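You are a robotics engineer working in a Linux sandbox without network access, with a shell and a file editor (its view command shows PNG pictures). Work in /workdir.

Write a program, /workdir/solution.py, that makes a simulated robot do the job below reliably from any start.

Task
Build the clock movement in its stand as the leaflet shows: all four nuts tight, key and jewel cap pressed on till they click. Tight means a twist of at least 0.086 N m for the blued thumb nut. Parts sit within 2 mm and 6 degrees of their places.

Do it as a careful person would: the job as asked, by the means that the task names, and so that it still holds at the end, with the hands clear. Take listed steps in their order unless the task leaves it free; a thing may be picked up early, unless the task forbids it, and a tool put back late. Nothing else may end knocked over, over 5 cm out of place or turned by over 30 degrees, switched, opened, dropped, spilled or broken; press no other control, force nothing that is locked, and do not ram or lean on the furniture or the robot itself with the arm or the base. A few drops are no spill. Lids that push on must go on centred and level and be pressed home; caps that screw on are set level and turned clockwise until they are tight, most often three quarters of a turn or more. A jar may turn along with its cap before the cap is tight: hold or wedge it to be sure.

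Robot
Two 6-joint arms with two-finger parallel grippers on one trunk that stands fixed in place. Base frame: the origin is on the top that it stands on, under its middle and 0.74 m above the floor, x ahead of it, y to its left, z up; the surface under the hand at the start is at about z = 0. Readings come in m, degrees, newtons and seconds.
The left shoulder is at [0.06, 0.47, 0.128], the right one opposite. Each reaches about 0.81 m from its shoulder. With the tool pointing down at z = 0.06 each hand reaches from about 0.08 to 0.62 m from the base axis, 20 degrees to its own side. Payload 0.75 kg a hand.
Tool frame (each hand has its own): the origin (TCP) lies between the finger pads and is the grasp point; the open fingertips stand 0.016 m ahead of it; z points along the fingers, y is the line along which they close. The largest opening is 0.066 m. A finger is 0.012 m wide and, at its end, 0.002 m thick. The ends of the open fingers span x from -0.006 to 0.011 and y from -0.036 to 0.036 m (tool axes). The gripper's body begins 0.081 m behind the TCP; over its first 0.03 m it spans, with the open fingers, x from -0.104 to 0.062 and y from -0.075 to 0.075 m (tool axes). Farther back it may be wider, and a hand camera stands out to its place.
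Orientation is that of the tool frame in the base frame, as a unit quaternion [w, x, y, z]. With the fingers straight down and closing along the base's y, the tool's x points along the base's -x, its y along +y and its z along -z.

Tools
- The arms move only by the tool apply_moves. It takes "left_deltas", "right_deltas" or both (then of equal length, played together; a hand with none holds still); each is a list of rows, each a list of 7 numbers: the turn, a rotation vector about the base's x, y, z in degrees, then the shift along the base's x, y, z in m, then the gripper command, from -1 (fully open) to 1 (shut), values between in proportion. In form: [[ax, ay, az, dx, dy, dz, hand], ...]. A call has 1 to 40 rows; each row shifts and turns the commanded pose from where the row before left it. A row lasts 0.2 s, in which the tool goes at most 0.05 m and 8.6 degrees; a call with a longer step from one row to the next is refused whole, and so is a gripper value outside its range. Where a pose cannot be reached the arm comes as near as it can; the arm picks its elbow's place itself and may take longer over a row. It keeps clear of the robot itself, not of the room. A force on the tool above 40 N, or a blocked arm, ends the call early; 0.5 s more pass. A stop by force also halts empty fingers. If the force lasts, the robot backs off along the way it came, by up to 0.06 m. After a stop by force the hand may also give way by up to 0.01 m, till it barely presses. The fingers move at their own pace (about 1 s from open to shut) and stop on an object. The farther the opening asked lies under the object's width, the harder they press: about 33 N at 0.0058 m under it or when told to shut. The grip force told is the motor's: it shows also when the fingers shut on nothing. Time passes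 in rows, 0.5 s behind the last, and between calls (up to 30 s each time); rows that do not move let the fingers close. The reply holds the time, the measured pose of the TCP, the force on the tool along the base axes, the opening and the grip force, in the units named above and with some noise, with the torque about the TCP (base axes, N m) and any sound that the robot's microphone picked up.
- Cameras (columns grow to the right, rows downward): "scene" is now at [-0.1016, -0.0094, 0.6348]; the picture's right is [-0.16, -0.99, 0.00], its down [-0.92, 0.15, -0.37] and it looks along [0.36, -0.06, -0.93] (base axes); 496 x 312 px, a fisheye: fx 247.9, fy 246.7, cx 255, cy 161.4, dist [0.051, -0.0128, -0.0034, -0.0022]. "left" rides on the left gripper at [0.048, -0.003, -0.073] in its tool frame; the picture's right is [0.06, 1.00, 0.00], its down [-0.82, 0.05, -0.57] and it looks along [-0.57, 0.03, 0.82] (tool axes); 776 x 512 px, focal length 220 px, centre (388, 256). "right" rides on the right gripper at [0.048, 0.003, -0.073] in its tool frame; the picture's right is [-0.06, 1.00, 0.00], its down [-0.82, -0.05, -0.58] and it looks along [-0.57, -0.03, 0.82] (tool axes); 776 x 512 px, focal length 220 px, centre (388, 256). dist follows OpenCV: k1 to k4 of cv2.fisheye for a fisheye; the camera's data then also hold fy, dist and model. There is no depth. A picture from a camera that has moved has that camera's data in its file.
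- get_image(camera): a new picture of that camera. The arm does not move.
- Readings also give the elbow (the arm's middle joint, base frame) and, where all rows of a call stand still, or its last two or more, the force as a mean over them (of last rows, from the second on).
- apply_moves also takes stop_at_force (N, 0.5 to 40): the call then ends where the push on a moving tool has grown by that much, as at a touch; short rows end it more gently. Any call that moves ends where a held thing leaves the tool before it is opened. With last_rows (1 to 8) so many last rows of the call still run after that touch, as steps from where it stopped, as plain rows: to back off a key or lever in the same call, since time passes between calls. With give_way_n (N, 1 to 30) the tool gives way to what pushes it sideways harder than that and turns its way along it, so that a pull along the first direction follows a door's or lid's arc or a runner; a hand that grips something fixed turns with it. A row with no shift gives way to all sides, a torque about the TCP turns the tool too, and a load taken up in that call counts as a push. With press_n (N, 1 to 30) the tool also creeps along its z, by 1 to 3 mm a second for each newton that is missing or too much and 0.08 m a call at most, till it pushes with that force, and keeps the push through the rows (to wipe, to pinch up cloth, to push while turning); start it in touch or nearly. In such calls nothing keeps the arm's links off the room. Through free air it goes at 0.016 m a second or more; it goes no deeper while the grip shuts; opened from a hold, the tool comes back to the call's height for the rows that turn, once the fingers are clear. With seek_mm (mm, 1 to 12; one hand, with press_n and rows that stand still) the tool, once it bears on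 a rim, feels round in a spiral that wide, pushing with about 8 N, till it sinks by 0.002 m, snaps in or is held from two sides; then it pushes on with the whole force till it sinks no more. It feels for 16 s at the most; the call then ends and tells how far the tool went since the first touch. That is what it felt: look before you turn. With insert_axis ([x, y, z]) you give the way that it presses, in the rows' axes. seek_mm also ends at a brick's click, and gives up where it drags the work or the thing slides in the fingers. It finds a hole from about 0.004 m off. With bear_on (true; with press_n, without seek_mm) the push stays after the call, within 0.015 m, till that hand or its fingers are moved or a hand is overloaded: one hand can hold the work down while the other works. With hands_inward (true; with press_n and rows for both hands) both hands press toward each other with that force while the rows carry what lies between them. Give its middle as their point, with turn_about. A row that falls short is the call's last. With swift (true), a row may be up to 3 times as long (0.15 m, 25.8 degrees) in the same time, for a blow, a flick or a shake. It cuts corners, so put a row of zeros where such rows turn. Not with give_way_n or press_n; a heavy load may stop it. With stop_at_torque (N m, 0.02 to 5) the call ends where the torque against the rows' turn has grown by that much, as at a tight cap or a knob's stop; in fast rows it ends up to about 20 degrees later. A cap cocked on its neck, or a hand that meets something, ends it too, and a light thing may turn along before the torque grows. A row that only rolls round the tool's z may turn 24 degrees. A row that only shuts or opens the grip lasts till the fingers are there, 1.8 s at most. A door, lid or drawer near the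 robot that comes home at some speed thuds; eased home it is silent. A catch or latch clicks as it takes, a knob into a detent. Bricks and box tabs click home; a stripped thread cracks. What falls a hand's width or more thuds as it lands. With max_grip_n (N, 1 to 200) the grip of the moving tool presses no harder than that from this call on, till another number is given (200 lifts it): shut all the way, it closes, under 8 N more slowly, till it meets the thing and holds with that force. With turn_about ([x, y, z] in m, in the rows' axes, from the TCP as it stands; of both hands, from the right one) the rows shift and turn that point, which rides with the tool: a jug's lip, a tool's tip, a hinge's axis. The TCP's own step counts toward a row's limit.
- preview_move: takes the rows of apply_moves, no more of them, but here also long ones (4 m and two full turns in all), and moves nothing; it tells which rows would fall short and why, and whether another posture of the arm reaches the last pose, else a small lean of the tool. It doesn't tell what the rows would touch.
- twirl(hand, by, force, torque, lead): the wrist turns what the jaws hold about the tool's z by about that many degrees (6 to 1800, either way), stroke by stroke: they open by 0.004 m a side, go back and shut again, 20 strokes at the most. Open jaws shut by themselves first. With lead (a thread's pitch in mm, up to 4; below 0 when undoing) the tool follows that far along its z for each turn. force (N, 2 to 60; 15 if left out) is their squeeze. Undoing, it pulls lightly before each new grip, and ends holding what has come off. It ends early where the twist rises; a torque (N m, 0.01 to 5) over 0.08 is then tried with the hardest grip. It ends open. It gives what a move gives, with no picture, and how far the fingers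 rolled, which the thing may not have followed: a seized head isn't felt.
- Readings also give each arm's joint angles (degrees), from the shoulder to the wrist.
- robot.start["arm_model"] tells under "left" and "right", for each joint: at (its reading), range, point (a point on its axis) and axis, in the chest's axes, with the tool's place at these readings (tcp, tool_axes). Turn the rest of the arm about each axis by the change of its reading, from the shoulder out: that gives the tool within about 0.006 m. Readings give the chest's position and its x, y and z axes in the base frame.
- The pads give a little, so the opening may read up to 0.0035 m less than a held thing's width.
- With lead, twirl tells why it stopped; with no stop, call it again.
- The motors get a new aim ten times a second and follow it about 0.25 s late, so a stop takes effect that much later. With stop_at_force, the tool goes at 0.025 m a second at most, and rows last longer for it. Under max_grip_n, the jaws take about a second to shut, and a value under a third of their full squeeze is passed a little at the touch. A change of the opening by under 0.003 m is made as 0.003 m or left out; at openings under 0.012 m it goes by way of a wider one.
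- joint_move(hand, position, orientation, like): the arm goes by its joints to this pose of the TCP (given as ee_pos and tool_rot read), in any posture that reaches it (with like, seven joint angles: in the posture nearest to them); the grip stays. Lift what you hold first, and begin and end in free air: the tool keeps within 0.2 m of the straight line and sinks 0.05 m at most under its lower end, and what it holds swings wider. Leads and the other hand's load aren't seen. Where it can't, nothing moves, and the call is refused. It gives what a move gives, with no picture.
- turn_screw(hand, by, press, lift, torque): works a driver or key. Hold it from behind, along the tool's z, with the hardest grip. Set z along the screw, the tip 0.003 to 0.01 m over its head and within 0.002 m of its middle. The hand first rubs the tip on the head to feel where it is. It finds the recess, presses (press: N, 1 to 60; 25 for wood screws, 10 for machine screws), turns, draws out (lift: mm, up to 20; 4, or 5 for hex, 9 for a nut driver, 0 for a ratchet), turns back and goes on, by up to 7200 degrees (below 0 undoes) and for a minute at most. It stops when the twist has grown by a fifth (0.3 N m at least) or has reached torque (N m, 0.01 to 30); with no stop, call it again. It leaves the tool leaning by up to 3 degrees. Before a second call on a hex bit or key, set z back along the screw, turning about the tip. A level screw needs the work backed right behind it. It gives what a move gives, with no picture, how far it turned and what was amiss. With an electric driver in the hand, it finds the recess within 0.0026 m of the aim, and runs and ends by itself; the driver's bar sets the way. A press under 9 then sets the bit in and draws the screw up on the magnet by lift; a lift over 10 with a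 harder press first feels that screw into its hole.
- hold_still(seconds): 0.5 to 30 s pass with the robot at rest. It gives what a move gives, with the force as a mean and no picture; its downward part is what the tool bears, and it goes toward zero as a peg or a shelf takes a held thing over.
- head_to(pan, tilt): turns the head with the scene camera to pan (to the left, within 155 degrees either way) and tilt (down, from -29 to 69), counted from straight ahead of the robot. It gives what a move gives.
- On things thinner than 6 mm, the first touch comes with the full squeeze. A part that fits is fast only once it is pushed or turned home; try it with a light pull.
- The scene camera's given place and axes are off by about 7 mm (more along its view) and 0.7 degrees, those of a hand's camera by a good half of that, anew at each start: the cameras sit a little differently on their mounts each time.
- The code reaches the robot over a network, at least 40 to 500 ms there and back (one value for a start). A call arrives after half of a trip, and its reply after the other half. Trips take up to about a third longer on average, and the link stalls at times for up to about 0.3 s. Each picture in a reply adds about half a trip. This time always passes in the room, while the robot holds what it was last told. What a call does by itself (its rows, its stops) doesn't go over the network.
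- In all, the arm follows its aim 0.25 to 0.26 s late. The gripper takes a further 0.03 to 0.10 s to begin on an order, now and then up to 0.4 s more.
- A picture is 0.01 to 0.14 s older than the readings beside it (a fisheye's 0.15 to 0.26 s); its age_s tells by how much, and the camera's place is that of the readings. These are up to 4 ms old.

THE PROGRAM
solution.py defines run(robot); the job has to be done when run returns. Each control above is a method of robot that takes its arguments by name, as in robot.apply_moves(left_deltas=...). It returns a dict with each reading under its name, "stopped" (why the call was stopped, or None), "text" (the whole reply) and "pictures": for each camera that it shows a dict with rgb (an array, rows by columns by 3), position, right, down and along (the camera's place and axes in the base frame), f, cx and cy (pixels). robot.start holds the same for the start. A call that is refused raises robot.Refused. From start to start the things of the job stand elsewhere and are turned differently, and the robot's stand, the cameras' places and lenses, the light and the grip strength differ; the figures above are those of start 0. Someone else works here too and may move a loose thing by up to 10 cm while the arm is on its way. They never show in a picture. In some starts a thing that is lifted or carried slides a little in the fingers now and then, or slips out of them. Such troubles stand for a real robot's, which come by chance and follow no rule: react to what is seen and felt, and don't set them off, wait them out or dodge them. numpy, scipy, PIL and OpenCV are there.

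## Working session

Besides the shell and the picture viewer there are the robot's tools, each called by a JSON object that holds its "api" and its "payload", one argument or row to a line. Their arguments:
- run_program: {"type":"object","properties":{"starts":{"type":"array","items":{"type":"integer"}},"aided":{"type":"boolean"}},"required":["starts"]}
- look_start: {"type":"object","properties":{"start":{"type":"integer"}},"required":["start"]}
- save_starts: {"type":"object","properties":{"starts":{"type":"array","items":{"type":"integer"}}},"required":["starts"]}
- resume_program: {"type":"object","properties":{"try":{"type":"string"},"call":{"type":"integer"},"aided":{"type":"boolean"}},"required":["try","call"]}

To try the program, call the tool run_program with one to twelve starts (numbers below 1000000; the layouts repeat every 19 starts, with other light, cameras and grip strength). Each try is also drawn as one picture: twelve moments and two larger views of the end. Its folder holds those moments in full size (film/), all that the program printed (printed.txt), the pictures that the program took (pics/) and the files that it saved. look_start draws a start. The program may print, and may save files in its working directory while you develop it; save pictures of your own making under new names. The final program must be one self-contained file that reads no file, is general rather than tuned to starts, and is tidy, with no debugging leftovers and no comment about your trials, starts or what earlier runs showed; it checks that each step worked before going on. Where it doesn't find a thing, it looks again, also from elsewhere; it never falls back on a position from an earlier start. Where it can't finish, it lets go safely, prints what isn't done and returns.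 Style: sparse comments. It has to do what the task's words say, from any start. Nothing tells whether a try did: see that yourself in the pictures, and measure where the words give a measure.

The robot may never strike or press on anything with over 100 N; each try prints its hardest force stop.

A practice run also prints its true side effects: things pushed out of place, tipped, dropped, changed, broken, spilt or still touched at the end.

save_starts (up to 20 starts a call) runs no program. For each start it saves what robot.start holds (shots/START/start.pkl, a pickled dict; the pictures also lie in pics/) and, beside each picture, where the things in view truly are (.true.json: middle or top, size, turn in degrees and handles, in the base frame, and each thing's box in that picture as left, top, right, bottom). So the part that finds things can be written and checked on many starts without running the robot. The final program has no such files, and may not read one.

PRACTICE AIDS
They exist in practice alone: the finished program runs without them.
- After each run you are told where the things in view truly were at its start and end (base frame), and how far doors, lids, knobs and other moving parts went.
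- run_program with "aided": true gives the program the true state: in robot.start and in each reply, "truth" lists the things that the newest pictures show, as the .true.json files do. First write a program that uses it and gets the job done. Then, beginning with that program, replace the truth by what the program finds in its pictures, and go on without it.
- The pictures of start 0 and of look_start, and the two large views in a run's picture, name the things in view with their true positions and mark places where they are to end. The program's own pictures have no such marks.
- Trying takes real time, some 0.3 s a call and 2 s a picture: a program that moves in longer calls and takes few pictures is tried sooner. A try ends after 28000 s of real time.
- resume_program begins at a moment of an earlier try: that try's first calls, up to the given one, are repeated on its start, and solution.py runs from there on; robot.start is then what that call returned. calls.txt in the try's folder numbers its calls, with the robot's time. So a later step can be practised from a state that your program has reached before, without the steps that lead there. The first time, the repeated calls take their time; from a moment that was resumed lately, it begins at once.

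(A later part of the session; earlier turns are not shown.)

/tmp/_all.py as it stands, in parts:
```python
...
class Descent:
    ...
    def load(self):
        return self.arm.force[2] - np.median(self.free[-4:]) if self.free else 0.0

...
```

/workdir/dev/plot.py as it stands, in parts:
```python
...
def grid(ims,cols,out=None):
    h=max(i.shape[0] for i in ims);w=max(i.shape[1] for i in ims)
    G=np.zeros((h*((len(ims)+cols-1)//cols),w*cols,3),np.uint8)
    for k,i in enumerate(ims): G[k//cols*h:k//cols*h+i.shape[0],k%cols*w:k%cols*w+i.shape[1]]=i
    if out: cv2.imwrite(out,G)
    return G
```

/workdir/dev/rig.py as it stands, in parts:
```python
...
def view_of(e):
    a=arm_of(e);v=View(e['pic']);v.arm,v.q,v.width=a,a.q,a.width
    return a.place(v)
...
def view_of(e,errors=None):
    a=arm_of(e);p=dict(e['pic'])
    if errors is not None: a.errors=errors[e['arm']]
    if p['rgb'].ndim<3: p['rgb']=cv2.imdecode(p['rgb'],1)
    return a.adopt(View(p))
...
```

```bash
cd /workdir; cat src/e_calib.py src/f_plan.py src/g_job.py
```

```text
FIT_DOUBT = 4.0


def overhead(picture, z, cell):
    """The fisheye's picture laid flat on the level z; rows run along x, columns along y."""
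    x, y = np.meshgrid(np.arange(0, 700, cell), np.arange(-500, 500, cell), indexing="ij")
    axes = np.c_[picture["right"], picture["down"], picture["along"]]
    seen = (np.dstack([x, y, np.full(x.shape, z)]) - np.array(picture["position"]) * 1000) @ axes
    off = np.maximum(np.hypot(seen[..., 0], seen[..., 1]), 1e-6)
    angle = np.arctan2(off, seen[..., 2])
    bent = angle * (1 + sum(k * angle ** (2 * i + 2) for i, k in enumerate(picture["dist"]))) / off
    u = seen[..., 0] * bent * picture["f"] + picture["cx"] - 0.5
    v = seen[..., 1] * bent * picture["fy"] + picture["cy"] - 0.5
    return cv2.remap(picture["rgb"], u.astype(np.float32), v.astype(np.float32), cv2.INTER_LINEAR)


def plate_guesses(picture, cell=3):
    """Places of plate-sized yellow rectangles, best first."""
    flat = overhead(picture, PLATE_TOP, cell).astype(np.float32)
    yellow = np.clip((flat[..., :2].min(2) - flat[..., 2]) / (flat.max(2) + 40), 0, 0.45)
    x, y = np.meshgrid(*[np.arange(-36, 37) * cell] * 2, indexing="ij")
    yaws, scores = np.arange(0, 180, 3), []
    for c, s in zip(np.cos(np.radians(yaws)), np.sin(np.radians(yaws))):
        out = np.maximum(np.abs(c * x + s * y) - 78, np.abs(c * y - s * x) - 42)
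        inner = np.clip(0.5 - out / cell, 0, 1)
        border = np.clip(0.5 - (out - 14) / cell, 0, 1) - inner
        scores.append(cv2.filter2D(yellow, -1, inner / inner.sum() - border / border.sum()))
    scores, guesses = np.array(scores), []
    for _ in range(3):
        k, i, j = np.unravel_index(scores.argmax(), scores.shape)
        guesses.append(pose(rot_z(yaws[k]), (i * cell, j * cell - 500, PLATE_TOP)))
        scores[:, max(i - 25, 0):i + 25, max(j - 25, 0):j + 25] = -1
    return guesses


class Calibration:
    """Joint offsets and camera mounts of both arms, with the plate's pose, from what the hand cameras see."""

    def __init__(self, arms):
        self.arms, self.plate, self.pending = arms, np.eye(4), []
        deviations = np.r_[[2.5] * 6, [0.5] * 3, 3, 3, 6]
        self.cover = np.diag(np.r_[deviations, deviations, 0.15, 0.15, 8, 40, 40, 0.4] ** 2)
        self.held = (np.zeros(24), self.plate, self.cover)

    def restart(self, plate):
        self.plate, self.pending = plate, []
        self.held = (self.held[0], plate, self.held[2])
        self.solve()

    def columns(self, arm):
        return slice(12 * self.arms.index(arm), 12 * self.arms.index(arm) + 12)

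    def slopes(self, arm, q, eye, point):
        """How a pose at the point, measured from this eye, changes with the arm's errors."""
        _, axes, pivots = chain(arm.side, q + arm.errors[:6])
        axes, pivots = np.vstack([axes, eye[:3, :3].T]), np.vstack([pivots, [eye[:3, 3]] * 3])
        slopes, mine = np.zeros((6, 30)), np.zeros((6, 12))
        mine[:, :9] = np.c_[axes, np.radians(np.cross(axes, point - pivots))].T
        mine[3:, 9:] = eye[:3, :3]
        slopes[:, self.columns(arm)] = mine
        return slopes

    def plate_terms(self, arm, q, eye):
        slopes = self.slopes(arm, q, eye, self.plate[:3, 3])
        slopes[:, 24:] = -np.eye(6)
        carry = lever(self.plate[:3, 3] - eye[:3, 3])
        return slopes, carry @ np.diag([0.05] * 3 + [0.2] * 3) ** 2 @ carry.T

    def expected(self, view):
        """The information that is had of the plate's pose in this view before it is looked at."""
        slopes, noise = self.plate_terms(view.arm, view.q, view.pose)
        return np.linalg.inv(slopes @ self.cover @ slopes.T + noise)

    def add_plate(self, view, found, prior):
        back = both_halves(view.pose).T
        cover = back @ np.linalg.inv(found.info - prior + np.eye(6) * 1e-3) @ back.T * FIT_DOUBT
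        arm, q, read, seen = view.arm, view.q, view.read, inverse(view.pose) @ found.pose

        def terms():
            eye = arm.correction(q) @ read @ arm.mount_error
            slopes, noise = self.plate_terms(arm, q, eye)
            return gap(eye @ seen, self.plate), slopes, noise + both_halves(eye) @ cover @ both_halves(eye).T
        self.pending.append(terms)

    def add_fingers(self, view):
        arm, shape = view.arm, finger_shape(view.width)
        bare = view.altered(arm.lens, np.zeros_like(view.blocked))
        found = fit(shape, [bare], np.eye(4), spread(2, 8), reaches=(24, 16, 10, 6, 4, 2.5, 1.5, 1.5))
        if found.score < 0.6:
            return False
        seen, cover = inverse(bare.pose) @ found.pose, np.linalg.inv(found.info) * FIT_DOUBT

        def terms():
            slopes = self.slopes(arm, arm.q, arm.lens, np.zeros(3))
            slopes[:, self.columns(arm)][:, :6] = 0
            return gap(arm.lens @ seen, np.eye(4)), slopes, cover + np.diag([0.2] * 3 + [0.2] * 3) ** 2
        self.pending.append(terms)
        return True

    def solve(self, rounds=4):
        errors, plate, cover = self.held
        prior = np.linalg.inv(cover)
        for k in range(rounds):
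            drift = np.r_[np.concatenate([arm.errors for arm in self.arms]) - errors, gap(self.plate, plate)]
            info, pull = prior.copy(), prior @ drift
            for terms in self.pending:
                miss, slopes, noise = terms()
                weight = np.linalg.inv(noise)
                weight /= 1 + (k > 0) * miss @ weight @ miss / 20
                info += slopes.T @ weight @ slopes
                pull += slopes.T @ weight @ miss
            self.cover = np.linalg.inv(info)
            step = -self.cover @ pull
            self.plate = nudged(self.plate, step[24:])
            for arm in self.arms:
                arm.errors = arm.errors + step[self.columns(arm)]

    def commit(self, slide=0.0):
        """Keeps what is known as the new prior; the plate may since have slid by about this much."""
        self.cover = self.cover + np.diag(np.r_[np.zeros(26), slide / 2, slide, slide, 0] ** 2)
        self.held, self.pending = (np.concatenate([arm.errors for arm in self.arms]), self.plate, self.cover), []

    def gain(self, arm, tool):
        """How much a picture of the plate from this pose would tell."""
        eye = tool @ arm.lens
        slopes, noise = self.plate_terms(arm, joints_for(arm.side, tool), eye)
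        far = (norm(eye[:3, 3] - self.plate[:3, 3]) / 150) ** 2
        noise = noise + np.diag(np.r_[0.12, 0.12, 0.06, 0.15, 0.15, 0.3] * far) ** 2
        return np.linalg.slogdet(np.eye(6) + np.linalg.solve(noise, slopes @ self.cover @ slopes.T))[1]
TIP = np.array([2.9, 0.0, 15.3])
PITCHES = (-62, -55, -45, -35, -22, -10, 0, 10, 20, 32, 42, 55)
PLAYS = ((14, 0), (8, 0.8))
MAP_ORIGIN, MAP_SIZE = np.array([-150, -700]), np.array([950, 1400])


def cells(points):
    at = np.clip(points[..., :2] - MAP_ORIGIN + 0.5, 0, MAP_SIZE - 1).astype(int)
    return at[..., 0], at[..., 1]


def stamp(heights, points):
    np.maximum.at(heights, cells(points), points[:, 2])
    return heights


def widened(heights, margin):
    return cv2.dilate(heights, cv2.getStructuringElement(cv2.MORPH_ELLIPSE, (2 * margin + 1,) * 2))


def box_points(low, high, step):
    axes = [np.linspace(a, b, int((b - a) / step) + 2) for a, b in zip(low, high)]
    points = np.array(list(itertools.product(*axes)))
    return points[((points == low) | (points == high)).any(1)]


@functools.lru_cache(None)
def finger_points(width):
    slices = [box_points((-1.6 - 0.3 * back, 0.1 * back, 15.3 - back),
                         (7.6 + 0.22 * back, min(1.7 + 0.44 * back, 28), 15.3 - back), 3 + back / 6)
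              for back in (0, 2, 4, 7, 10, 14, 18, 24, 30, 38, 46, 56, 70)]
    one = np.unique(np.vstack(slices), axis=0) + [0, width / 2, 0]
    return np.vstack([one, one * [1, -1, 1]])


BODY = np.vstack([box_points(*corners, 14) for corners in (
    ((-28, -75, -100), (28, 75, -81)), ((36, -14, -100), (62, 14, -73)), ((-104, -25, -150), (-40, 25, -85)),
    ((-35, -35, -220), (35, 35, -150)))])
STAND = np.vstack([PLATE.cloud(), box_points((-88, -50, 0), (88, 50, 0), 0.7)])


class Part:
    """One loose or seated part."""

    def __init__(self, kind, where):
        self.kind, self.pose, self.seat = kind, where, None

    @property
    def middle(self):
        return apply(self.pose, self.kind.middle)

    @property
    def tilt(self):
        return angle_between(self.pose[:3, 2], UP)

    def cloud(self):
        return apply(self.pose, self.kind.cloud)

    def squared(self):
        """Its pose, with a round part spun so that its y lies level."""
        if self.kind.period:
            return self.pose
        return pose(rot_z(heading(self.pose[:3, 2]) * (self.tilt > 3)) @ rot_y(self.tilt * (self.tilt > 3)), self.pose[:3, 3])


class Room:
    """Height maps that tell how freely the hand can come down to a pose."""

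    def __init__(self, heights):
        self.maps = [widened(heights, margin) for margin in (1, 3, 6, 10)]

    def crowding(self, tool, width):
        """0 where there is plenty of room, more where it is tight, None where the hand would touch."""
        fingers, body = apply(tool, finger_points(round(width))), apply(tool, BODY)
        at = cells(fingers)
        free = sum((fingers[:, 2] - heights[at]).min() > 0.8 for heights in self.maps)
        above = (body[:, 2] - self.maps[3][cells(body)]).min()
        if not free or above < 4:
            return None
        return (0, 4, 1.2, 0.3, 0)[free] + 2 * max(0, 1 - above / 15)


def straddles(tool, width, heights):
    fingers = apply(tool, finger_points(round(width)))
    return (fingers[:, 2] - heights[cells(fingers)]).min() > 0


class Grasp:
    """A way to hold a kind of part: the tool's pose in the part's frame."""

    def __init__(self, grip, yaw, pitch):
        self.point, self.width, self.cost = np.array(grip[0], float), grip[1], grip[2] + abs(pitch - 10) / 20 + 2 * (pitch > 40)
        axes = hand_axes(yaw, pitch)
        self.tool, self.yaw, self.pitch = pose(axes, self.point - axes @ TIP), yaw, pitch


def strain(arm, tool, rise=0.0):
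    """How awkward a pose and the way up from it are for the arm; None if out of reach."""
    cost = 0.0
    for where in (tool, shifted(tool, UP * rise)):
        q = joints_for(arm.side, where, 590)
        if q is None or q[4] < 15:
            return None
        span = norm(where[:3, 3] - 200 * where[:3, 2] - shoulder(arm.side))
        cost = max(cost, max(0, span - 540) / 40 + max(0, 35 - q[4]) / 10 + (q[3] / 70) ** 2 + (q[5] / 170) ** 4)
    return cost


class Site:
    """A part at a pose among other things, and the cost of holding it there."""

    def __init__(self, where, room, rise, cloud=np.zeros((0, 3))):
        self.pose, self.room, self.rise = where, room, rise
        self.own = stamp(np.full(MAP_SIZE, -99, np.float32), cloud)

    def cost(self, arm, grasp, spin=0):
        tool = self.pose @ pose(rot_z(spin)) @ grasp.tool
        effort = strain(arm, tool, self.rise) if tool[2, 2] < -0.42 else None
        if effort is not None:
            for play, extra in PLAYS:
                crowding = self.room.crowding(tool, grasp.width + play)
                if crowding is not None and straddles(tool, grasp.width + play, self.own):
                    yield effort + crowding + extra, play, spin

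    def best(self, arm, grasp, spins=(0,)):
        """The least cost with its play of the fingers and its spin of the part."""
        return min((option for spin in spins for option in self.cost(arm, grasp, spin)), default=(np.inf, 0, 0))


class Plan:
    def __init__(self, arm, grasp, take, put, where):
        self.arm, self.grasp, self.cost = arm, grasp, grasp.cost + take[0] + put[0]
        self.opening, self.release = grasp.width + take[1], grasp.width + put[1]
        self.goal, self.spin = where, put[2]


def plans(arms, kind, source, goal, spins):
    """All the ways to take a part from one site to another, cheapest first."""
    found = []
    for arm, grip, pitch in itertools.product(arms, kind.grips, PITCHES):
        grasps = [Grasp(grip, yaw, pitch) for yaw in kind.headings]
        takes = [(source.best(arm, grasp), grasp) for grasp in grasps]
        takes = sorted((pair for pair in takes if pair[0][0] < np.inf), key=lambda pair: pair[0])
        for take, grasp in takes if kind.period else takes[:1]:
            found.append(Plan(arm, grasp, take, goal.best(arm, grasp, spins), goal.pose))
    return sorted((plan for plan in found if plan.cost < np.inf), key=lambda plan: plan.cost)
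STILL = np.zeros(6)
TRAVEL = 165.0


def aimed(arm, point, axes, distance, row=140):
    """The tool's pose that shows a point at this distance and picture row."""
    ray = arm.lens[:3, :3] @ unit([0, (row - 256) / 220, 1])
    return pose(axes, np.array(point, float) - axes @ (arm.lens[:3, 3] + distance * ray))


class Bench:
    """Both arms, their calibration and the plate."""

    def __init__(self, robot):
        self.robot = robot
        self.arms = [Arm(robot, name, self.take) for name in ("right", "left")]
        self.calibration = Calibration(self.arms)
        self.built, self.sounds = PLATE, ""

    def take(self, reply):
        self.sounds += str(reply.get("heard") or "")
        for arm in self.arms:
            arm.take(reply)

    @property
    def plate(self):
        return self.calibration.plate

    def other(self, arm):
        return self.arms[arm is self.arms[0]]

    def park(self, arm):
        home = pose(hand_axes(40 * arm.side), (290, -340 * arm.side, 230))
        if norm(gap(home, arm.tool)[3:]) > 40:
            self.travel(arm, home)

    def travel(self, arm, target, level=TRAVEL):
        """Rises, crosses over and comes down on the target."""
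        here = arm.tool
        rise, sink = ([arm.raised(tool, z) for z in np.arange(level, tool[2, 3] + 5, -25)] for tool in (here, target))
        return arm.go(*rise[::-1], *arm.arc((rise + [here])[0], (sink + [target])[0]), *sink[1:], target, speed=40, within=14)

    def look(self, arm):
        arm.rows([STILL] * 2)
        return arm.look()

    def see_plate(self, view):
        expected = self.calibration.expected(view)
        doubt = np.sqrt(np.diag(np.linalg.inv(expected))[3:].sum())
        prior, starts = expected / 25, [self.plate]
        if doubt > 2:
            offsets, starts = lattice(min(3 * doubt, 60), 1.5), []
            for yaw, rise in itertools.product(*[(0,) if doubt < 8 else (-1, 0, 1)] * 2):
                where = nudged(self.plate, np.array([0, 0, 3.5 * yaw, 0, 0, 9 * rise]))
                scores = scan(PLATE_RIM, [view], where, offsets)
                starts.append((scores.max(), shifted(where, offsets[scores.argmax()])))
            starts = [fit(PLATE_RIM, [view], where, prior, self.plate, (10, 7, 5, 3, 2)).pose
                      for _, where in sorted(starts, key=lambda s: -s[0])[:3]]
        found = max((fit(self.built, [view], where, prior, self.plate) for where in starts), key=lambda f: f.score)
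        return found, prior

    def learn_from(self, view):
        """Improves the calibration and returns the plate's pose as this view has it, or None."""
        found, prior = self.see_plate(view)
        if found.score < 0.38 or found.seen < 0.1:
            return None
        seen = inverse(view.pose) @ found.pose
        self.calibration.add_plate(view, found, prior)
        self.calibration.solve()
        return view.arm.place(view).pose @ seen

    def plate_looks(self, arm):
        middle = self.plate[:3, 3] + UP * 10
        ahead = heading(middle - shoulder(arm.side))
        for yaw, pitch, roll, distance, row in itertools.product((-70, -35, 0, 35, 70), (-15, 5, 25, 40), (-20, 0, 20),
                                                                 (150, 190, 240), (100, 150)):
            tool = aimed(arm, middle, hand_axes(ahead + yaw, pitch, roll), distance, row)
            q = joints_for(arm.side, tool, 585)
            if q is not None and q[4] > 25 and abs(q[3]) < 70 and tool[2, 3] > 125 and (tool @ arm.lens)[2, 3] > 135:
                yield tool

    def find_plate(self):
        arm = self.arms[0]
        for pan, tilt in ((0, 66), (20, 55), (-20, 55)):
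            self.take(self.robot.head_to(pan=pan, tilt=tilt))
            for guess in plate_guesses(self.robot.get_image(camera="scene")["pictures"]["scene"]):
                middle = guess[:3, 3]
                if not self.travel(arm, aimed(arm, middle, hand_axes(heading(middle - shoulder(1)) - 40, 20), 210, 125)):
                    continue
                view, scores = self.look(arm), []
                ways = [guess @ pose(rot_z(half)) for half in (0, 180)]
                for way in ways:
                    self.calibration.restart(way)
                    scores.append(self.see_plate(view)[0].score)
                self.calibration.restart(ways[np.argmax(scores)])
                if self.learn_from(view) is not None:
                    return
        raise Unfinished("the plate was not found")

    def calibrate(self):
        for arm in self.arms:
            self.park(arm)
            for _ in range(2):
                self.calibration.add_fingers(self.look(arm))
                self.calibration.solve()
        self.calibration.commit()
        self.find_plate()
        for arm in self.arms:
            self.park(self.other(arm))
            looks, good = list(self.plate_looks(arm)), 0
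            looks.sort(key=lambda tool: abs(tool[2, 3] - 170) + 200 * abs(tool[2, 2] + 0.92))
            for attempt in range(min(20, len(looks))):
                gains = [self.calibration.gain(arm, tool) for tool in (looks if good else looks[:1])]
                if self.travel(arm, looks.pop(int(np.argmax(gains))), 140):
                    view = self.look(arm)
                    good += self.learn_from(view) is not None
                    if good < 4:
                        self.calibration.add_fingers(view)
                if good == 9:
                    break
            if good < 4:
                raise Unfinished(f"the {arm.name} arm could not be calibrated")
        self.calibration.solve()
        self.calibration.commit()

    def survey_poses(self, arm):
        """Looks that cover this arm's half of the bench, in a short round."""
        poses = []
        for column, x in enumerate(np.linspace(70, self.plate[0, 3] + 205, 4)):
            for y in np.linspace(-40, 420, 4)[::(-1) ** (column + 1)]:
                spot = np.array([x, -y * arm.side, 0])
                if norm(spot[:2] - shoulder(arm.side)[:2]) < 150:
                    continue
                ahead = heading(spot - shoulder(arm.side))
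                for pitch, row in ((20, 105), (32, 105), (5, 105), (-10, 105), (-20, 80)):
                    tool = aimed(arm, spot, hand_axes(ahead, pitch), 190 / np.cos(np.radians(pitch + (row - 105) / 5)), row)
                    if joints_for(arm.side, tool, 585) is not None:
                        poses.append(shifted(tool, UP * max(0, 125 - tool[2, 3])))
                        break
        return poses


class Unfinished(Exception):
    pass


class Mishap(Exception):
    pass
```

```bash
cd /workdir; cat src/h_hand.py dev/phys.py dev/load.py dev/rig.py
```

```text
NUT_PITCH = 0.7
PECKS = [(0, 0), (0, 0), (0.9, 0), (-0.9, 0), (0, 0.9), (0, -0.9), (1.6, 0), (-1.6, 0)]


def note(*words):
    print(*words)


class Hold:
    """A part in the fingers and its pose in the tool's frame."""

    def __init__(self, plan, part):
        self.plan, self.arm, self.part, self.kind = plan, plan.arm, part, part.kind
        self.pose, self.score = inverse(self.arm.tool) @ part.pose, 0.0

    @property
    def where(self):
        return self.arm.tool @ self.pose

    def check(self):
        if self.arm.width < self.plan.grasp.width - 4.5:
            self.part.pose = self.where
            raise Mishap(f"the {self.kind.name} is not in the fingers")

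    def follow(self, view):
        """Measures the part's pose in the fingers anew."""
        self.check()
        near, shape = view.altered(self.arm.lens, view.blocked), self.kind.shape
        found = fit(shape, [near], self.pose, spread((0.7, 1.5, 1), 0.3), reaches=(3, 2.5, 2, 1.5, 1.5))
        moved = norm(gap(found.pose, self.pose) * [0.3, 0.3, 0.3, 1, 1, 1])
        if moved > 0.9 or found.score < max(0.85 * self.score, 0.45):
            offsets, starts = lattice(9, 0.6)[:, [0, 2, 1]], []
            for lean in range(-30, 31, 5):
                where = pose(None, TIP) @ pose(rot_y(lean), -rot_y(lean) @ TIP) @ self.pose
                scores = scan(shape, [near], where, offsets)
                starts.append((scores.max(), shifted(where, offsets[scores.argmax()])))
            starts = [found.pose] + [where for _, where in sorted(starts, key=lambda s: -s[0])[:4]]
            loose = max((fit(shape, [near], where, spread((2, 5, 3), (3, 0.5, 3))) for where in starts), key=lambda f: f.score)
            found = loose if loose.score > found.score + 0.04 else found
        note('   follow', round(found.score, 2), gap(found.pose, self.pose).round(1))
        self.pose, self.score = found.pose, found.score

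    def tool_for(self, where):
        """The tool's pose that puts the part there; a round part may be spun."""
        planned = where @ pose(rot_z(self.plan.spin))
        if self.kind.period:
            return planned @ inverse(self.pose)
        axes = (planned @ self.plan.grasp.tool @ self.pose)[:3, :3]
        return pose(swing(axes[:, 2], where[:3, 2]) @ axes, where[:3, 3]) @ inverse(self.pose)


class Descent:
    """Lowers a hand in small steps and tells from the motors' effort when it bears on something."""

    def __init__(self, arm):
        self.arm, self.free = arm, []

    @property
    def load(self):
        return self.arm.force[2] - np.median(self.free[-4:]) if self.free else 0.0

    def step(self, miss, down, gain=0.55, clear=False):
        step, before = np.r_[miss[:5] * gain, -down], self.arm.read[2, 3]
        n = int(abs(down) / 2) + 1
        self.arm.rows([step / n] * n + [STILL])
        if clear and before - self.arm.read[2, 3] > 0.7:
            self.free.append(self.arm.force[2])

    def reach(self, target, aside=0.8, above=0.6, tries=12):
        """Comes down on a pose from a little above it."""
        for _ in range(tries):
            miss = gap(target, self.arm.tool)
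            height, centred = -miss[5], norm(miss[3:5]) < aside and norm(miss[:3]) < 1.2
            if centred and height < above or self.load > 8:
                break
            down = 0 if height < above or height < 4 and norm(miss[3:5]) > 2 else min(0.6 * height + 0.4, 6)
            self.step(miss, down, clear=height > 3)
        return gap(target, self.arm.tool)

    def ease(self):
        if self.load > 3:
            self.step(STILL, -min(self.load, 10))


class Hands(Bench):
    """Taking parts, putting them on their pins, tightening and pressing."""

    def __init__(self, robot):
        super().__init__(robot)
        self.parts, self.ground = [], np.zeros(MAP_SIZE, np.float32)

    def room(self, without=None):
        heights = stamp(self.ground.copy(), apply(self.plate, STAND))
        for part in self.parts:
            if part is not without:
                stamp(heights, part.cloud())
        return Room(heights)

    def seat_pose(self, seat, plate=None):
        return (self.plate if plate is None else plate) @ pose(None, seat[:3])

    def sight(self, part, views, reach):
        """Finds a loose part again near where it was."""
        shape, offsets = part.kind.shape, lattice(reach, 0.8)
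        start = shifted(part.pose, offsets[scan(shape, views, part.pose, offsets).argmax()])
        prior = spread((0.3, 0.3, 4), (10, 10, 1)) if part.tilt < 3 else spread(3, (10, 10, 2))
        found = fit(shape, views, start, prior)
        note('   sight', round(found.score, 2), gap(found.pose, part.pose).round(1))
        if found.score < 0.42:
            raise Mishap(f"the {part.kind.name} is not where it was")
        part.pose = found.pose

    def pick(self, part, plan):
        arm, grasp = plan.arm, plan.grasp
        part.pose = part.squared()
        clear = part.cloud()[:, 2].max() - apply(part.pose, grasp.point)[2]
        self.park(self.other(arm))
        arm.grip = -1.0
        if not self.travel(arm, shifted(part.pose @ grasp.tool, UP * (clear + 40))):
            raise Mishap(f"the {part.kind.name} was not reached")
        views = [self.look(arm)]
        self.sight(part, views, 12)
        arm.line(shifted(part.pose @ grasp.tool, UP * (clear + 10)), speed=8)
        views.append(self.look(arm))
        self.sight(part, views, 2)
        target = part.pose @ grasp.tool
        arm.set_opening(plan.opening)
        descent = Descent(arm)
        descent.reach(shifted(target, UP * (clear + 2)), 1.5, 3)
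        miss = descent.reach(target)
        note('   reach', miss.round(1), round(descent.load, 1))
        descent.ease()
        arm.set_opening(0)
        hold = Hold(plan, part)
        hold.check()
        arm.lift(50)
        hold.follow(self.look(arm))
        return hold

    def aim(self, hold):
        """Measures the held part and the plate in one picture."""
        view = self.look(hold.arm)
        hold.follow(view)
        plate = self.learn_from(view.without(apply(hold.where, hold.kind.cloud)))
        if plate is None:
            raise Mishap("the plate was not seen")
        return plate

    def thread(self, hold, seat):
        """Pecks at the pin's top until the part has gone over it; returns the seat as it is seen from here."""
        arm, rise = hold.arm, seat[3] - seat[2]
        if not self.travel(arm, hold.tool_for(shifted(self.seat_pose(seat), UP * (rise + 22))), 175):
            hold.check()
            raise Mishap("the plate was not reached")
        self.calibration.commit(0.7)
        for offset in PECKS:
            descent = Descent(arm)
            for height in (8, 3):
                goal = self.seat_pose(seat, self.aim(hold))
                goal = shifted(goal, rot_z(heading(arm.tool[:3, 0])) @ [*offset, 0])
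                descent.reach(hold.tool_for(goal @ pose(None, UP * (rise + height))), 1.0, 1.5)
            for _ in range(24):
                hold.check()
                depth = rise - (inverse(goal) @ hold.where)[2, 3]
                miss = gap(hold.tool_for(goal @ pose(None, UP * (rise - depth))), arm.tool)
                note('   peck', round(depth, 1), miss.round(1), round(descent.load, 1))
                if depth > hold.kind.entry:
                    return goal, descent
                if descent.load > 7:
                    break
                descent.step(miss, 1.6 * (norm(miss[3:5]) < 0.8 or depth > 0.5), 0.5, depth < -2)
            arm.lift(depth + 12, 5)
        raise Mishap(f"the {hold.kind.name} did not go on its pin")

    def lower(self, hold, goal, descent):
        """Lowers the part till it bears; returns how far it still stands above its seat."""
        for _ in range(16):
            height = (inverse(goal) @ hold.where)[2, 3]
            note('   lower', (inverse(goal) @ hold.where)[:3, 3].round(1), round(descent.load, 1), hold.arm.force)
            if descent.load > 9 or height < 0.3:
                break
            descent.step(STILL, np.clip(height, 2, 7))
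        descent.ease()
        return height

    def let_go(self, hold):
        arm = hold.arm
        hold.part.pose = hold.where
        arm.set_opening(hold.plan.release)
        back = shifted(arm.tool, UP * 10 - 18 * arm.tool[:3, 2])
        arm.go(shifted(arm.tool, UP * 10), back, arm.raised(back, back[2, 3] + 22), speed=7, within=15)
        arm.set_opening(66)

    def inspect(self, arm, kind, seat):
        """The part on its pin as (height above its seat, turn) from where the hand is, or None if it is not seen there."""
        view = self.look(arm)
        goal, fits = self.seat_pose(seat, self.learn_from(view)), []
        for height in np.arange(0, seat[3] - seat[2], 2.0):
            shape = kind.shape.joined(self.built, -np.array(seat[:3]) - UP * height)
            for spin in (0, -8, 8, -20, 20) if kind.period and kind.radius < 25 else (0,):
                start = goal @ pose(rot_z(spin), UP * height)
                fits.append(fit(shape, [view], start, spread((1, 1, 6), (0.3, 0.3, 1.5)), reaches=(2.5, 2, 1.5, 1.5)))
        found = max(fits, key=lambda f: f.score * min(1, f.seen / 0.2))
        miss = gap(inverse(goal) @ found.pose, np.eye(4))
        note('   inspect', round(found.score, 2), round(found.seen, 2), miss.round(1), np.round(sorted(f.score for f in fits)[::-1][:12:2], 2))
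        self.shown = view, found
        return (miss[5], miss[2] if kind.period else 0.0) if found.score > 0.36 else None

    def hand_over(self, point, rolls):
        """The arm and upright pose that suit work at this point best; rolls gives the tool's headings."""
        options = []
        for arm in self.arms:
            for yaw in rolls:
                tool = pose(self.plate[:3, :3] @ hand_axes(yaw), point)
                effort = strain(arm, tool)
                if effort is not None:
                    options.append((effort, len(options), arm, tool))
        if not options:
            raise Unfinished("the movement is out of reach")
        return min(options)[2:]

    def tighten(self, seat, height):
        """Runs a nut down stroke by stroke; True once the twist has risen."""
        arm, tool = self.hand_over(apply(self.seat_pose(seat), UP * (height + 21)), range(0, 360, 10))
        self.park(self.other(arm))
        arm.grip = -1.0
        self.travel(arm, arm.raised(tool, tool[2, 3] + 35))
        self.calibration.commit(0.7)
        goal = self.seat_pose(seat, self.learn_from(self.look(arm)))
        arm.set_opening(30)
        descent = Descent(arm)
        descent.reach(shifted(tool, UP * 16), 1.5, 3)
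        arm.true_axis(np.array([140, 0, -140]) * arm.side)
        upright = pose(swing(arm.tool[:3, 2], -goal[:3, 2]) @ arm.tool[:3, :3], apply(goal, UP * (height + 23)))
        descent.reach(upright)
        done = False
        for _ in range(16):
            point = apply(goal, UP * (max(height, 0) + 21))
            turned = self.stroke(arm, point, 70 if height > 1.6 else 20)
            height -= turned / 360 * NUT_PITCH
            done = turned < 280 and self.tight(arm, point)
            if done:
                break
        arm.centre(point, 1.5, 3)
        arm.lift(45)
        arm.set_opening(66)
        return arm, done

    def stroke(self, arm, point, step):
        """Turns a nut clockwise until the wrist's range ends or the nut holds back, and rolls back open."""
        arm.centre(point)
        arm.set_opening(0)
        turned, width = 0, arm.width
        while turned < 280:
            before = arm.tool[:3, 3]
            free = arm.roll(step, stop_at_torque=0.12)
            walked = norm((arm.tool[:3, 3] - before)[:2])
            if not free or arm.torque[2] > 0.13 or arm.width < width - 1.2 or walked > 1.6 + step / 70:
                break
            turned += step
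        note('   stroke', turned, (arm.tool[:3, 3] - point).round(1), arm.width, arm.torque[2], arm.stopped)
        arm.set_opening(30)
        arm.centre(point, 1.5, 3)
        arm.roll(-140 - arm.side * arm.q[5])
        return turned

    def tight(self, arm, point):
        """Turns on slowly with the hardest grip and tells whether the nut resists."""
        arm.centre(point, 0.5)
        arm.set_opening(0)
        twists, width = [0.0], arm.width
        for _ in range(14):
            arm.rows([np.r_[arm.axis * 3, 0, 0, 0]] + [STILL] * 3)
            twists.append(arm.torque[2])
            if np.mean(twists[-2:]) > 0.18 or arm.width < width - 1.4:
                break
        note('   twists', np.array(twists), arm.width, width)
        arm.set_opening(30)
        return max(np.convolve(twists, [0.5, 0.5])) > 0.13

    def press(self, kind, seat, height):
        """Presses a part home with the shut fingertips; True if it clicked."""
        arm, tool = self.hand_over(apply(self.seat_pose(seat), UP * (height + kind.crown + TIP[2])),
                                   (90, 270) if kind.period else kind.headings)
        self.park(self.other(arm))
        self.travel(arm, arm.raised(tool, tool[2, 3] + 35))
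        self.calibration.commit(0.7)
        goal = self.seat_pose(seat, self.learn_from(self.look(arm)))
        arm.set_opening(0)
        tool = pose(tool[:3, :3], apply(goal, UP * (height + kind.crown)) - tool[:3, :3] @ TIP)
        descent = Descent(arm)
        descent.reach(shifted(tool, UP * 14), 1.5, 3)
        descent.reach(shifted(tool, UP * 1), 0.6)
        self.sounds = ""
        for _ in range(16):
            descent.step(gap(tool, arm.tool), 4, 0.3)
            heard = "snap" in self.sounds or "click" in self.sounds
            note('   press', gap(arm.tool, tool).round(1), round(descent.load, 1), arm.force, heard, arm.stopped)
            if heard or arm.stopped or arm.force[2] > 35:
                break
        arm.lift(45)
        arm.set_opening(66)
        return arm, heard
from rig import *
NAMES={'spring barrel':BARREL,'large clock wheel':LARGE,'medium clock wheel':MEDIUM,'small clock wheel':SMALL,'escape wheel':ESCAPE,'pallet anchor':ANCHOR,'brass pillar':PILLAR,'cross bridge':CROSS,'straight bridge':STRAIGHT,'blued thumb nut':NUT,'balance wheel':BALANCE,'ratchet wheel':RATCHET,'jewel cap':CAP,'winding key':KEY}
def true_pose(t):
    k=NAMES[t['name']];c=np.array(t['centre'])*1000
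    R=rot_z(t['yaw'])@rot_x(t['tilt'] if t['tilt']>3 else 0);mid=(k.cloud.min(0)+k.cloud.max(0))/2
    return pose(R,c-R@mid)
def true_parts(things): return [Part(NAMES[t['name']],true_pose(t)) for t in things if t['name'] in NAMES]
def true_ground(things):
    H=np.zeros(MAP_SIZE,np.float32)
    for t in things:
        c=np.array(t['centre'])*1000;s=np.array(t['size'])*500;T=pose(rot_z(t['yaw']),(c[0],c[1],0))
        if 'board' in t['name'] or 'rest' in t['name'] or 'leaflet' in t['name']:
            P=np.array([(x,y,0) for x in np.arange(-s[0],s[0],.7) for y in np.arange(-s[1],s[1],.7)])
            P[:,2]=8 if 'leaflet' not in t['name'] else 265*(1-np.abs(P[:,1])/s[1]);stamp(H,apply(T,P))
    for c,r,h in (((0,0),45,600),((60,470),105,150),((60,-470),105,150)): stamp(H,lattice(r,1.)+[*c,h])
    return H
def calibrated(b,key):
    import os
    f=f'/workdir/dev/cal_{key}.pkl';C=b.calibration
    if os.path.exists(f):
        C.held=pickle.load(open(f,'rb'));C.plate=C.held[1];C.cover=C.held[2]
        for a in b.arms: a.errors=C.held[0][C.columns(a)].copy()
    else: b.calibrate();pickle.dump(C.held,open(f,'wb'))
SHOTS=[]
def shot(v,items,label='',size=390):
    SHOTS.append(draw(v,items,size=size,label=label))
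def flush(name='shots'):
    for i in range(0,len(SHOTS),16): grid(SHOTS[i:i+16],4,f'{name}{i//16}.png')
def told(arm): return ' | '.join(l for l in arm.text.split('\n') if not l.startswith(('left','right','chest','head','time')))
def seated_fit(b,arm,kind,seat,spin=0):
    v=b.look(arm);P=b.learn_from(v);S=b.seat_pose(seat,P)@pose(rot_z(spin));res=[]
    for h in np.arange(-2,seat[3]-seat[2]+1,2.):
        G=fit(kind.shape,[v],shifted(S,UP*h),spread([1,1,5],[.3,.3,1.5]),reaches=(2.5,2,1.5,1.5));res.append((G.score,h,G))
    G=max(res,key=lambda r:r[0])[2];print('  seated',P is not None,round(G.score,2),gap(inverse(S)@G.pose,np.eye(4)).round(1),'others',np.round([r[0] for r in res][::3],2))
    shot(v,[(kind.shape,G.pose)],kind.name);return G
def dev_job(robot,key,done=0):
    b=Hands(robot);record(b);calibrated(b,key)
    things=pickle.load(open(f'/workdir/runs/009_start{key}/log.pkl','rb'))[1];b.parts=true_parts(things);b.ground=true_ground(things)
    steps=[(k,s) for k in ORDER for s in k.seats]
    return b,steps
def choose(b,kind,seat):
    best=[]
    for part in b.parts:
        if part.kind is kind and part.seat is None:
            room=b.room(part)
            P=plans(b.arms,kind,Site(part.squared(),room,60,part.cloud()),Site(shifted(b.seat_pose(seat),UP*2*bool(kind.crown)),room,70),kind.spins)
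            if P: best.append((P[0].cost,part,P[0]))
    return min(best,key=lambda k:k[0])[1:]
def mark(b,part,seat):
    part.seat=seat;part.pose=b.seat_pose(seat);b.built=b.built.joined(part.kind.shape,seat[:3],.5*(part.kind in (CROSS,STRAIGHT,NUT)))
def resumed(robot,key,n):
    b=Hands(robot);record(b);calibrated(b,key)
    things=pickle.load(open(f'/workdir/runs/009_start{key}/log.pkl','rb'))[1];b.parts=true_parts(things);b.ground=true_ground(things)
    steps=[(k,s) for k in ORDER for s in k.seats]
    for kind,seat in steps[:n]: mark(b,choose(b,kind,seat)[0],seat)
    return b,steps[n:]
def quiet(*keep):
    import load
    load.note=lambda *w: print(*w) if w[0].strip() in keep else None
import glob,sys,pickle,time
from scipy.optimize import least_squares
sys.path.insert(0,'/workdir/dev')
_src=''.join(open(f).read()+'\n\n' for f in sorted(glob.glob('/workdir/src/*.py')))
open('/tmp/_all.py','w').write(_src)
exec(compile(_src,'/tmp/_all.py','exec'))
from plot import plot,grid
np.set_printoptions(precision=2,suppress=True,linewidth=200)
def draw(view,items,scale=3,box=None,label='',reach=2,size=None):
    """items: list of (shape,pose)"""
    outs=[view.outline(s,w) for s,w in items]
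    if box is None:
        uv=np.vstack([o[2] for o in outs])
        if len(uv)==0: uv=np.array([[388,200.]])
        lo=uv.min(0)-10;hi=uv.max(0)+10
        if size: c=(lo+hi)/2;r=(hi-lo).max()/2;lo,hi=c-r,c+r
        box=(*lo,*hi)
    x0,y0,x1,y1=[int(v) for v in box]
    if size: scale=size/max(x1-x0,y1-y0)
    M=np.array([[scale,0,-(x0-.5)*scale-.5],[0,scale,-(y0-.5)*scale-.5]],float)
    im=cv2.warpAffine(view.rgb[...,::-1].copy(),M,(int((x1-x0)*scale),int((y1-y0)*scale)),flags=cv2.INTER_CUBIC)
    for (s,w),(keep,_,uv,n,wt) in zip(items,outs):
        if not len(keep): continue
        off,cl=view.nearest_edges(uv,n,s.rows[keep,11],reach)
        for p,o,c in zip(uv,off,cl):
            q=(M[:,:2]@p+M[:,2])
            cv2.circle(im,(int(q[0]*16),int(q[1]*16)),16,(0,255,0) if abs(o)<.8 and c>.4 else (255,0,255),-1,cv2.LINE_AA,4)
    cv2.putText(im,label,(3,14),0,0.5,(0,0,0),3);cv2.putText(im,label,(3,14),0,0.5,(0,255,255));return im
def calibrate(build,g,views,poses,free,rounds=4,prior=None,lens=False,reach=2.0,verbose=True,sig=2.0):
    g=dict(g);g0=dict(g);poses=list(poses)
    for it in range(rounds):
        S=build(g);V=[build({**g,k:g[k]+1e-4}) for k in free];n=len(free)+2*lens
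        H=np.eye(n)/sig**2;b=np.zeros(n);b[:len(free)]=[(g0[k]-g[k])/sig**2 for k in free];sc=[]
        if lens:H[-2,-2]=H[-1,-1]=1e-3
        for i,v in enumerate(views):
            pr=prior(i) if prior else (None,None)
            F=fit(S,[v],poses[i],pr[0],pr[1],reaches=(reach+.5,reach,1.5));poses[i]=w=F.pose;sc.append(F.score)
            keep,pts,uv,nm,wt=v.outline(S,w);off,cl=v.nearest_edges(uv,nm,S.rows[keep,11],reach)
            tc=inverse(v.pose)@w;eye=inverse(tc)[:3,3]
            Jg=[((v.pixels(apply(tc,s.seen_from(eye)[0][keep]))-uv)*nm).sum(1)/1e-4 for s in V]
            if lens: d=(uv-v.centre);Jg+=[(d*nm).sum(1)/v.f,(d*nm).sum(1)*(d**2).sum(1)/v.f**2/100]
            P=S.seen_from(eye)[0][keep]
            Jp=[((v.project(apply(nudged(w,e*1e-4),P))-uv)*nm).sum(1)/1e-4 for e in np.eye(6)]
            Jg=np.array(Jg).T;Jp=np.array(Jp).T;W=wt*cl/(1+(off/(.35*reach))**2)
            A=Jp.T@(Jp*W[:,None])+(pr[0] if pr[0] is not None else np.eye(6)*1e-4);B=Jp.T@(Jg*W[:,None]);K=np.linalg.solve(A,B)
            gp=Jp.T@(W*off)-(pr[0]@gap(w,pr[1]) if pr[0] is not None else 0)
            H+=Jg.T@(Jg*W[:,None])-B.T@K;b+=Jg.T@(W*off)-K.T@gp
        d=np.linalg.solve(H,b)
        for k,e in zip(free,d): g[k]+=e
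    sd=np.sqrt(np.diag(np.linalg.inv(H)))
    if verbose: print(' '.join(f'{k}={g[k]:.2f}({s:.2f})' for k,s in zip(free,sd)),'lens' if lens else '',d[len(free):],'score',np.round(sc,2))
    return g,poses
import sys;sys.path.insert(0,'/workdir/dev')
from load import *
class Rig:
    def __init__(s,robot,known=True):
        s.robot=robot;s.arms=[Arm(robot,n,s.reply) for n in('right','left')];s.R,s.L=s.arms;s.log=[]
        if known:
            s.R.errors=np.array([0.85,0.38,-0.85,-2.78,1.11,2.94,0.06,-0.29,0.19,-0.95,2.92,6.75])
            s.L.errors=np.array([-1.3,-0.14,0.2,1.45,1.84,1.6,0.2,0.1,-0.22,-0.12,0.06,-1.54])
    def reply(s,r):
        s.last=r
        for a in s.arms:a.take(r)
    def pic(s,a,tag=''):
        r=s.robot.get_image(camera=a.name);s.truth=r.get('truth')
        s.log.append(dict(tag=tag,arm=a.name,pic=r['pictures'][a.name],truth=r.get('truth'),state={b.name:dict(q=b.q,read=b.read,width=b.width,errors=b.errors.copy()) for b in s.arms}))
        v=View(r['pictures'][a.name]);v.arm,v.q,v.width=a,a.q,a.width
        return a.place(v)
    def save(s): pickle.dump(s.log,open('log.pkl','wb'))
class Fake:
    def __init__(s,name,st):
        s.a=Arm.__new__(Arm);a=s.a;a.name=name;a.side=1 if name=='right' else -1;a.bias=np.zeros(3);a.looks=0;a.__dict__.update(st)
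def arm_of(e,name=None):
    name=name or e['arm'];return Fake(name,e['state'][name]).a
def view_of(e):
    a=arm_of(e);v=View(e['pic']);v.arm,v.q,v.width=a,a.q,a.width
    return a.place(v)
def aim(a,P,R,d,row=150):
    u=a.lens[:3,:3]@unit([0,(row-256)/220,1])
    return pose(R,np.array(P,float)-R@(a.lens[:3,3]+d*u))
LOG=[]
def record(b):
    """log every hand picture of a Bench"""
    def look(s):
        r=s.robot.get_image(camera=s.name);p=dict(r['pictures'][s.name]);b.truth=r.get('truth')
        v=s.adopt(View(p));p['rgb']=cv2.imencode('.png',p['rgb'][:400])[1]
        LOG.append(dict(tag=getattr(b,'tag',''),arm=s.name,pic=p,truth=r.get('truth'),plate=b.plate.copy(),state={a.name:dict(q=a.q,read=a.read,width=a.width,errors=a.errors.copy()) for a in b.arms}))
        v.index=len(LOG)-1
        return v
    Arm.look=look
def save_log(extra=None): pickle.dump((LOG,extra),open('log.pkl','wb'))
def view_of(e,errors=None):
    a=arm_of(e);p=dict(e['pic'])
    if errors is not None: a.errors=errors[e['arm']]
    if p['rgb'].ndim<3: p['rgb']=cv2.imdecode(p['rgb'],1)
    return a.adopt(View(p))
def zoom(v,P,r,size=380,label='',gamma=.8):
    c=v.project(np.array(P,float));d=apply(inverse(v.pose),P)[2];R=r*v.f/d;s=size/(2*R)
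    M=np.array([[s,0,-(c[0]-R)*s],[0,s,-(c[1]-R)*s]]);im=cv2.warpAffine(v.rgb[...,::-1].copy(),M,(size,size),flags=cv2.INTER_CUBIC)
    im=(255*(im/255.)**gamma).astype(np.uint8);cv2.putText(im,label,(3,14),0,0.5,(0,0,255));return im
```

```bash
cd /workdir; cat show.py; cat > /tmp/s1.py <<'E'
import sys;sys.path.insert(0,'/workdir/dev')
from rig import *
for key in (6,9):
    LOG,things=pickle.load(open(f'/workdir/runs/009_start{key}/log.pkl','rb'))
    import collections
    print(collections.Counter(e['tag'] for e in LOG).most_common(5))
    S=[e for e in LOG if e['tag']=='survey']
    ims=[cv2.resize(view_of(e).rgb[...,::-1],None,fx=.5,fy=.5,interpolation=cv2.INTER_AREA) for e in S]
    grid(ims,5,f'/workdir/v/survey{key}.png')
print([ (t['name'],np.round(np.array(t['centre'])*1000).tolist(),np.round(np.array(t['size'])*1000).tolist(),t['yaw']) for t in things if 'board' in t['name'] or 'rest' in t['name'] or 'leaf' in t['name'] or 'stand' in t['name']])
E
python /tmp/s1.py; cat dev/plot.py | head -30
```

```text
import sys
from PIL import Image
# usage: show.py out scale cols rot [crop=l,t,r,b] files...
out=sys.argv[1];sc=float(sys.argv[2]);cols=int(sys.argv[3]);rot=int(sys.argv[4]);fs=sys.argv[5:];crop=None
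if fs[0].startswith('crop='): crop=tuple(map(int,fs[0][5:].split(',')));fs=fs[1:]
from PIL import ImageDraw
ims=[]
for f in fs:
    m=Image.open(f).convert('RGB')
    if crop: m=m.crop(crop)
    if rot: m=m.rotate(rot,expand=True)
    m=m.resize((int(m.width*sc),int(m.height*sc)),Image.LANCZOS)
    ImageDraw.Draw(m).text((2,2),f.split('/')[-1][:-4],fill=(255,255,0))
    ims.append(m)
w=max(m.width for m in ims);h=max(m.height for m in ims)
W=Image.new('RGB',(w*cols,h*((len(ims)+cols-1)//cols)))
for i,m in enumerate(ims): W.paste(m,((i%cols)*w,(i//cols)*h))
W.save(out)
[('survey', 30), ('cal', 23), ('blued thumb nut', 9), ('brass pillar', 9), ('pillar board', 9)]
[('survey', 28), ('cal', 23), ('blued thumb nut', 9), ('cross bridge', 9), ('pallet anchor', 9)]
[('bridge rest', [365.0, -122.0, 9.0], [180.0, 92.0, 18.0], -91.0), ('pillar board', [192.0, -316.0, 9.0], [182.0, 106.0, 18.0], -82.0), ('wheel board', [270.0, 111.0, 9.0], [196.0, 190.0, 17.0], -91.0), ('movement leaflet', [578.0, -115.0, 133.0], [420.0, 193.0, 265.0], -89.0)]
import numpy as np,cv2
COL=[(255,0,0),(0,150,0),(0,0,255),(200,0,200),(0,170,170),(120,120,0),(0,0,0),(255,128,0)]
def plot(series,w=760,h=260,title='',dots=False):
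    im=np.full((h,w,3),255,np.uint8)
    S=[(np.arange(len(s)),np.asarray(s,float)) if not isinstance(s,tuple) else (np.asarray(s[0],float),np.asarray(s[1],float)) for s in series]
    xs=np.concatenate([s[0] for s in S]);ys=np.concatenate([s[1] for s in S])
    x0,x1,y0,y1=np.nanmin(xs),np.nanmax(xs),np.nanmin(ys),np.nanmax(ys)
    if y1==y0:y1+=1
    if x1==x0:x1+=1
    X=lambda x:(45+(x-x0)/(x1-x0)*(w-55));Y=lambda y:(h-18-(y-y0)/(y1-y0)*(h-34))
    def ticks(a,b):
        st=10**np.floor(np.log10((b-a)/3));st*=[k for k in (1,2,5,10) if (b-a)/(st*k)<8][0];return np.arange(np.ceil(a/st)*st,b+1e-9,st)
    for t in ticks(y0,y1):
        cv2.line(im,(45,int(Y(t))),(w,int(Y(t))),(220,220,220));cv2.putText(im,'%.3g'%round(t,9),(0,int(Y(t))+4),0,0.38,(0,0,0))
    for t in ticks(x0,x1):
        cv2.line(im,(int(X(t)),0),(int(X(t)),h-16),(220,220,220));cv2.putText(im,'%.3g'%round(t,9),(int(X(t))-8,h-4),0,0.38,(0,0,0))
    for (x,y),c in zip(S,COL*5):
        ok=np.isfinite(y);p=np.c_[X(x[ok]),Y(y[ok])].astype(np.int32)
        if not dots: cv2.polylines(im,[p],False,c[::-1],1,cv2.LINE_AA)
        for a in p: cv2.circle(im,tuple(map(int,a)),2,c[::-1],-1)
    cv2.putText(im,title,(50,12),0,0.45,(0,0,0));return im
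def grid(ims,cols,out=None):
    h=max(i.shape[0] for i in ims);w=max(i.shape[1] for i in ims)
    G=np.zeros((h*((len(ims)+cols-1)//cols),w*cols,3),np.uint8)
    for k,i in enumerate(ims): G[k//cols*h:k//cols*h+i.shape[0],k%cols*w:k%cols*w+i.shape[1]]=i
    if out: cv2.imwrite(out,G)
    return G
```

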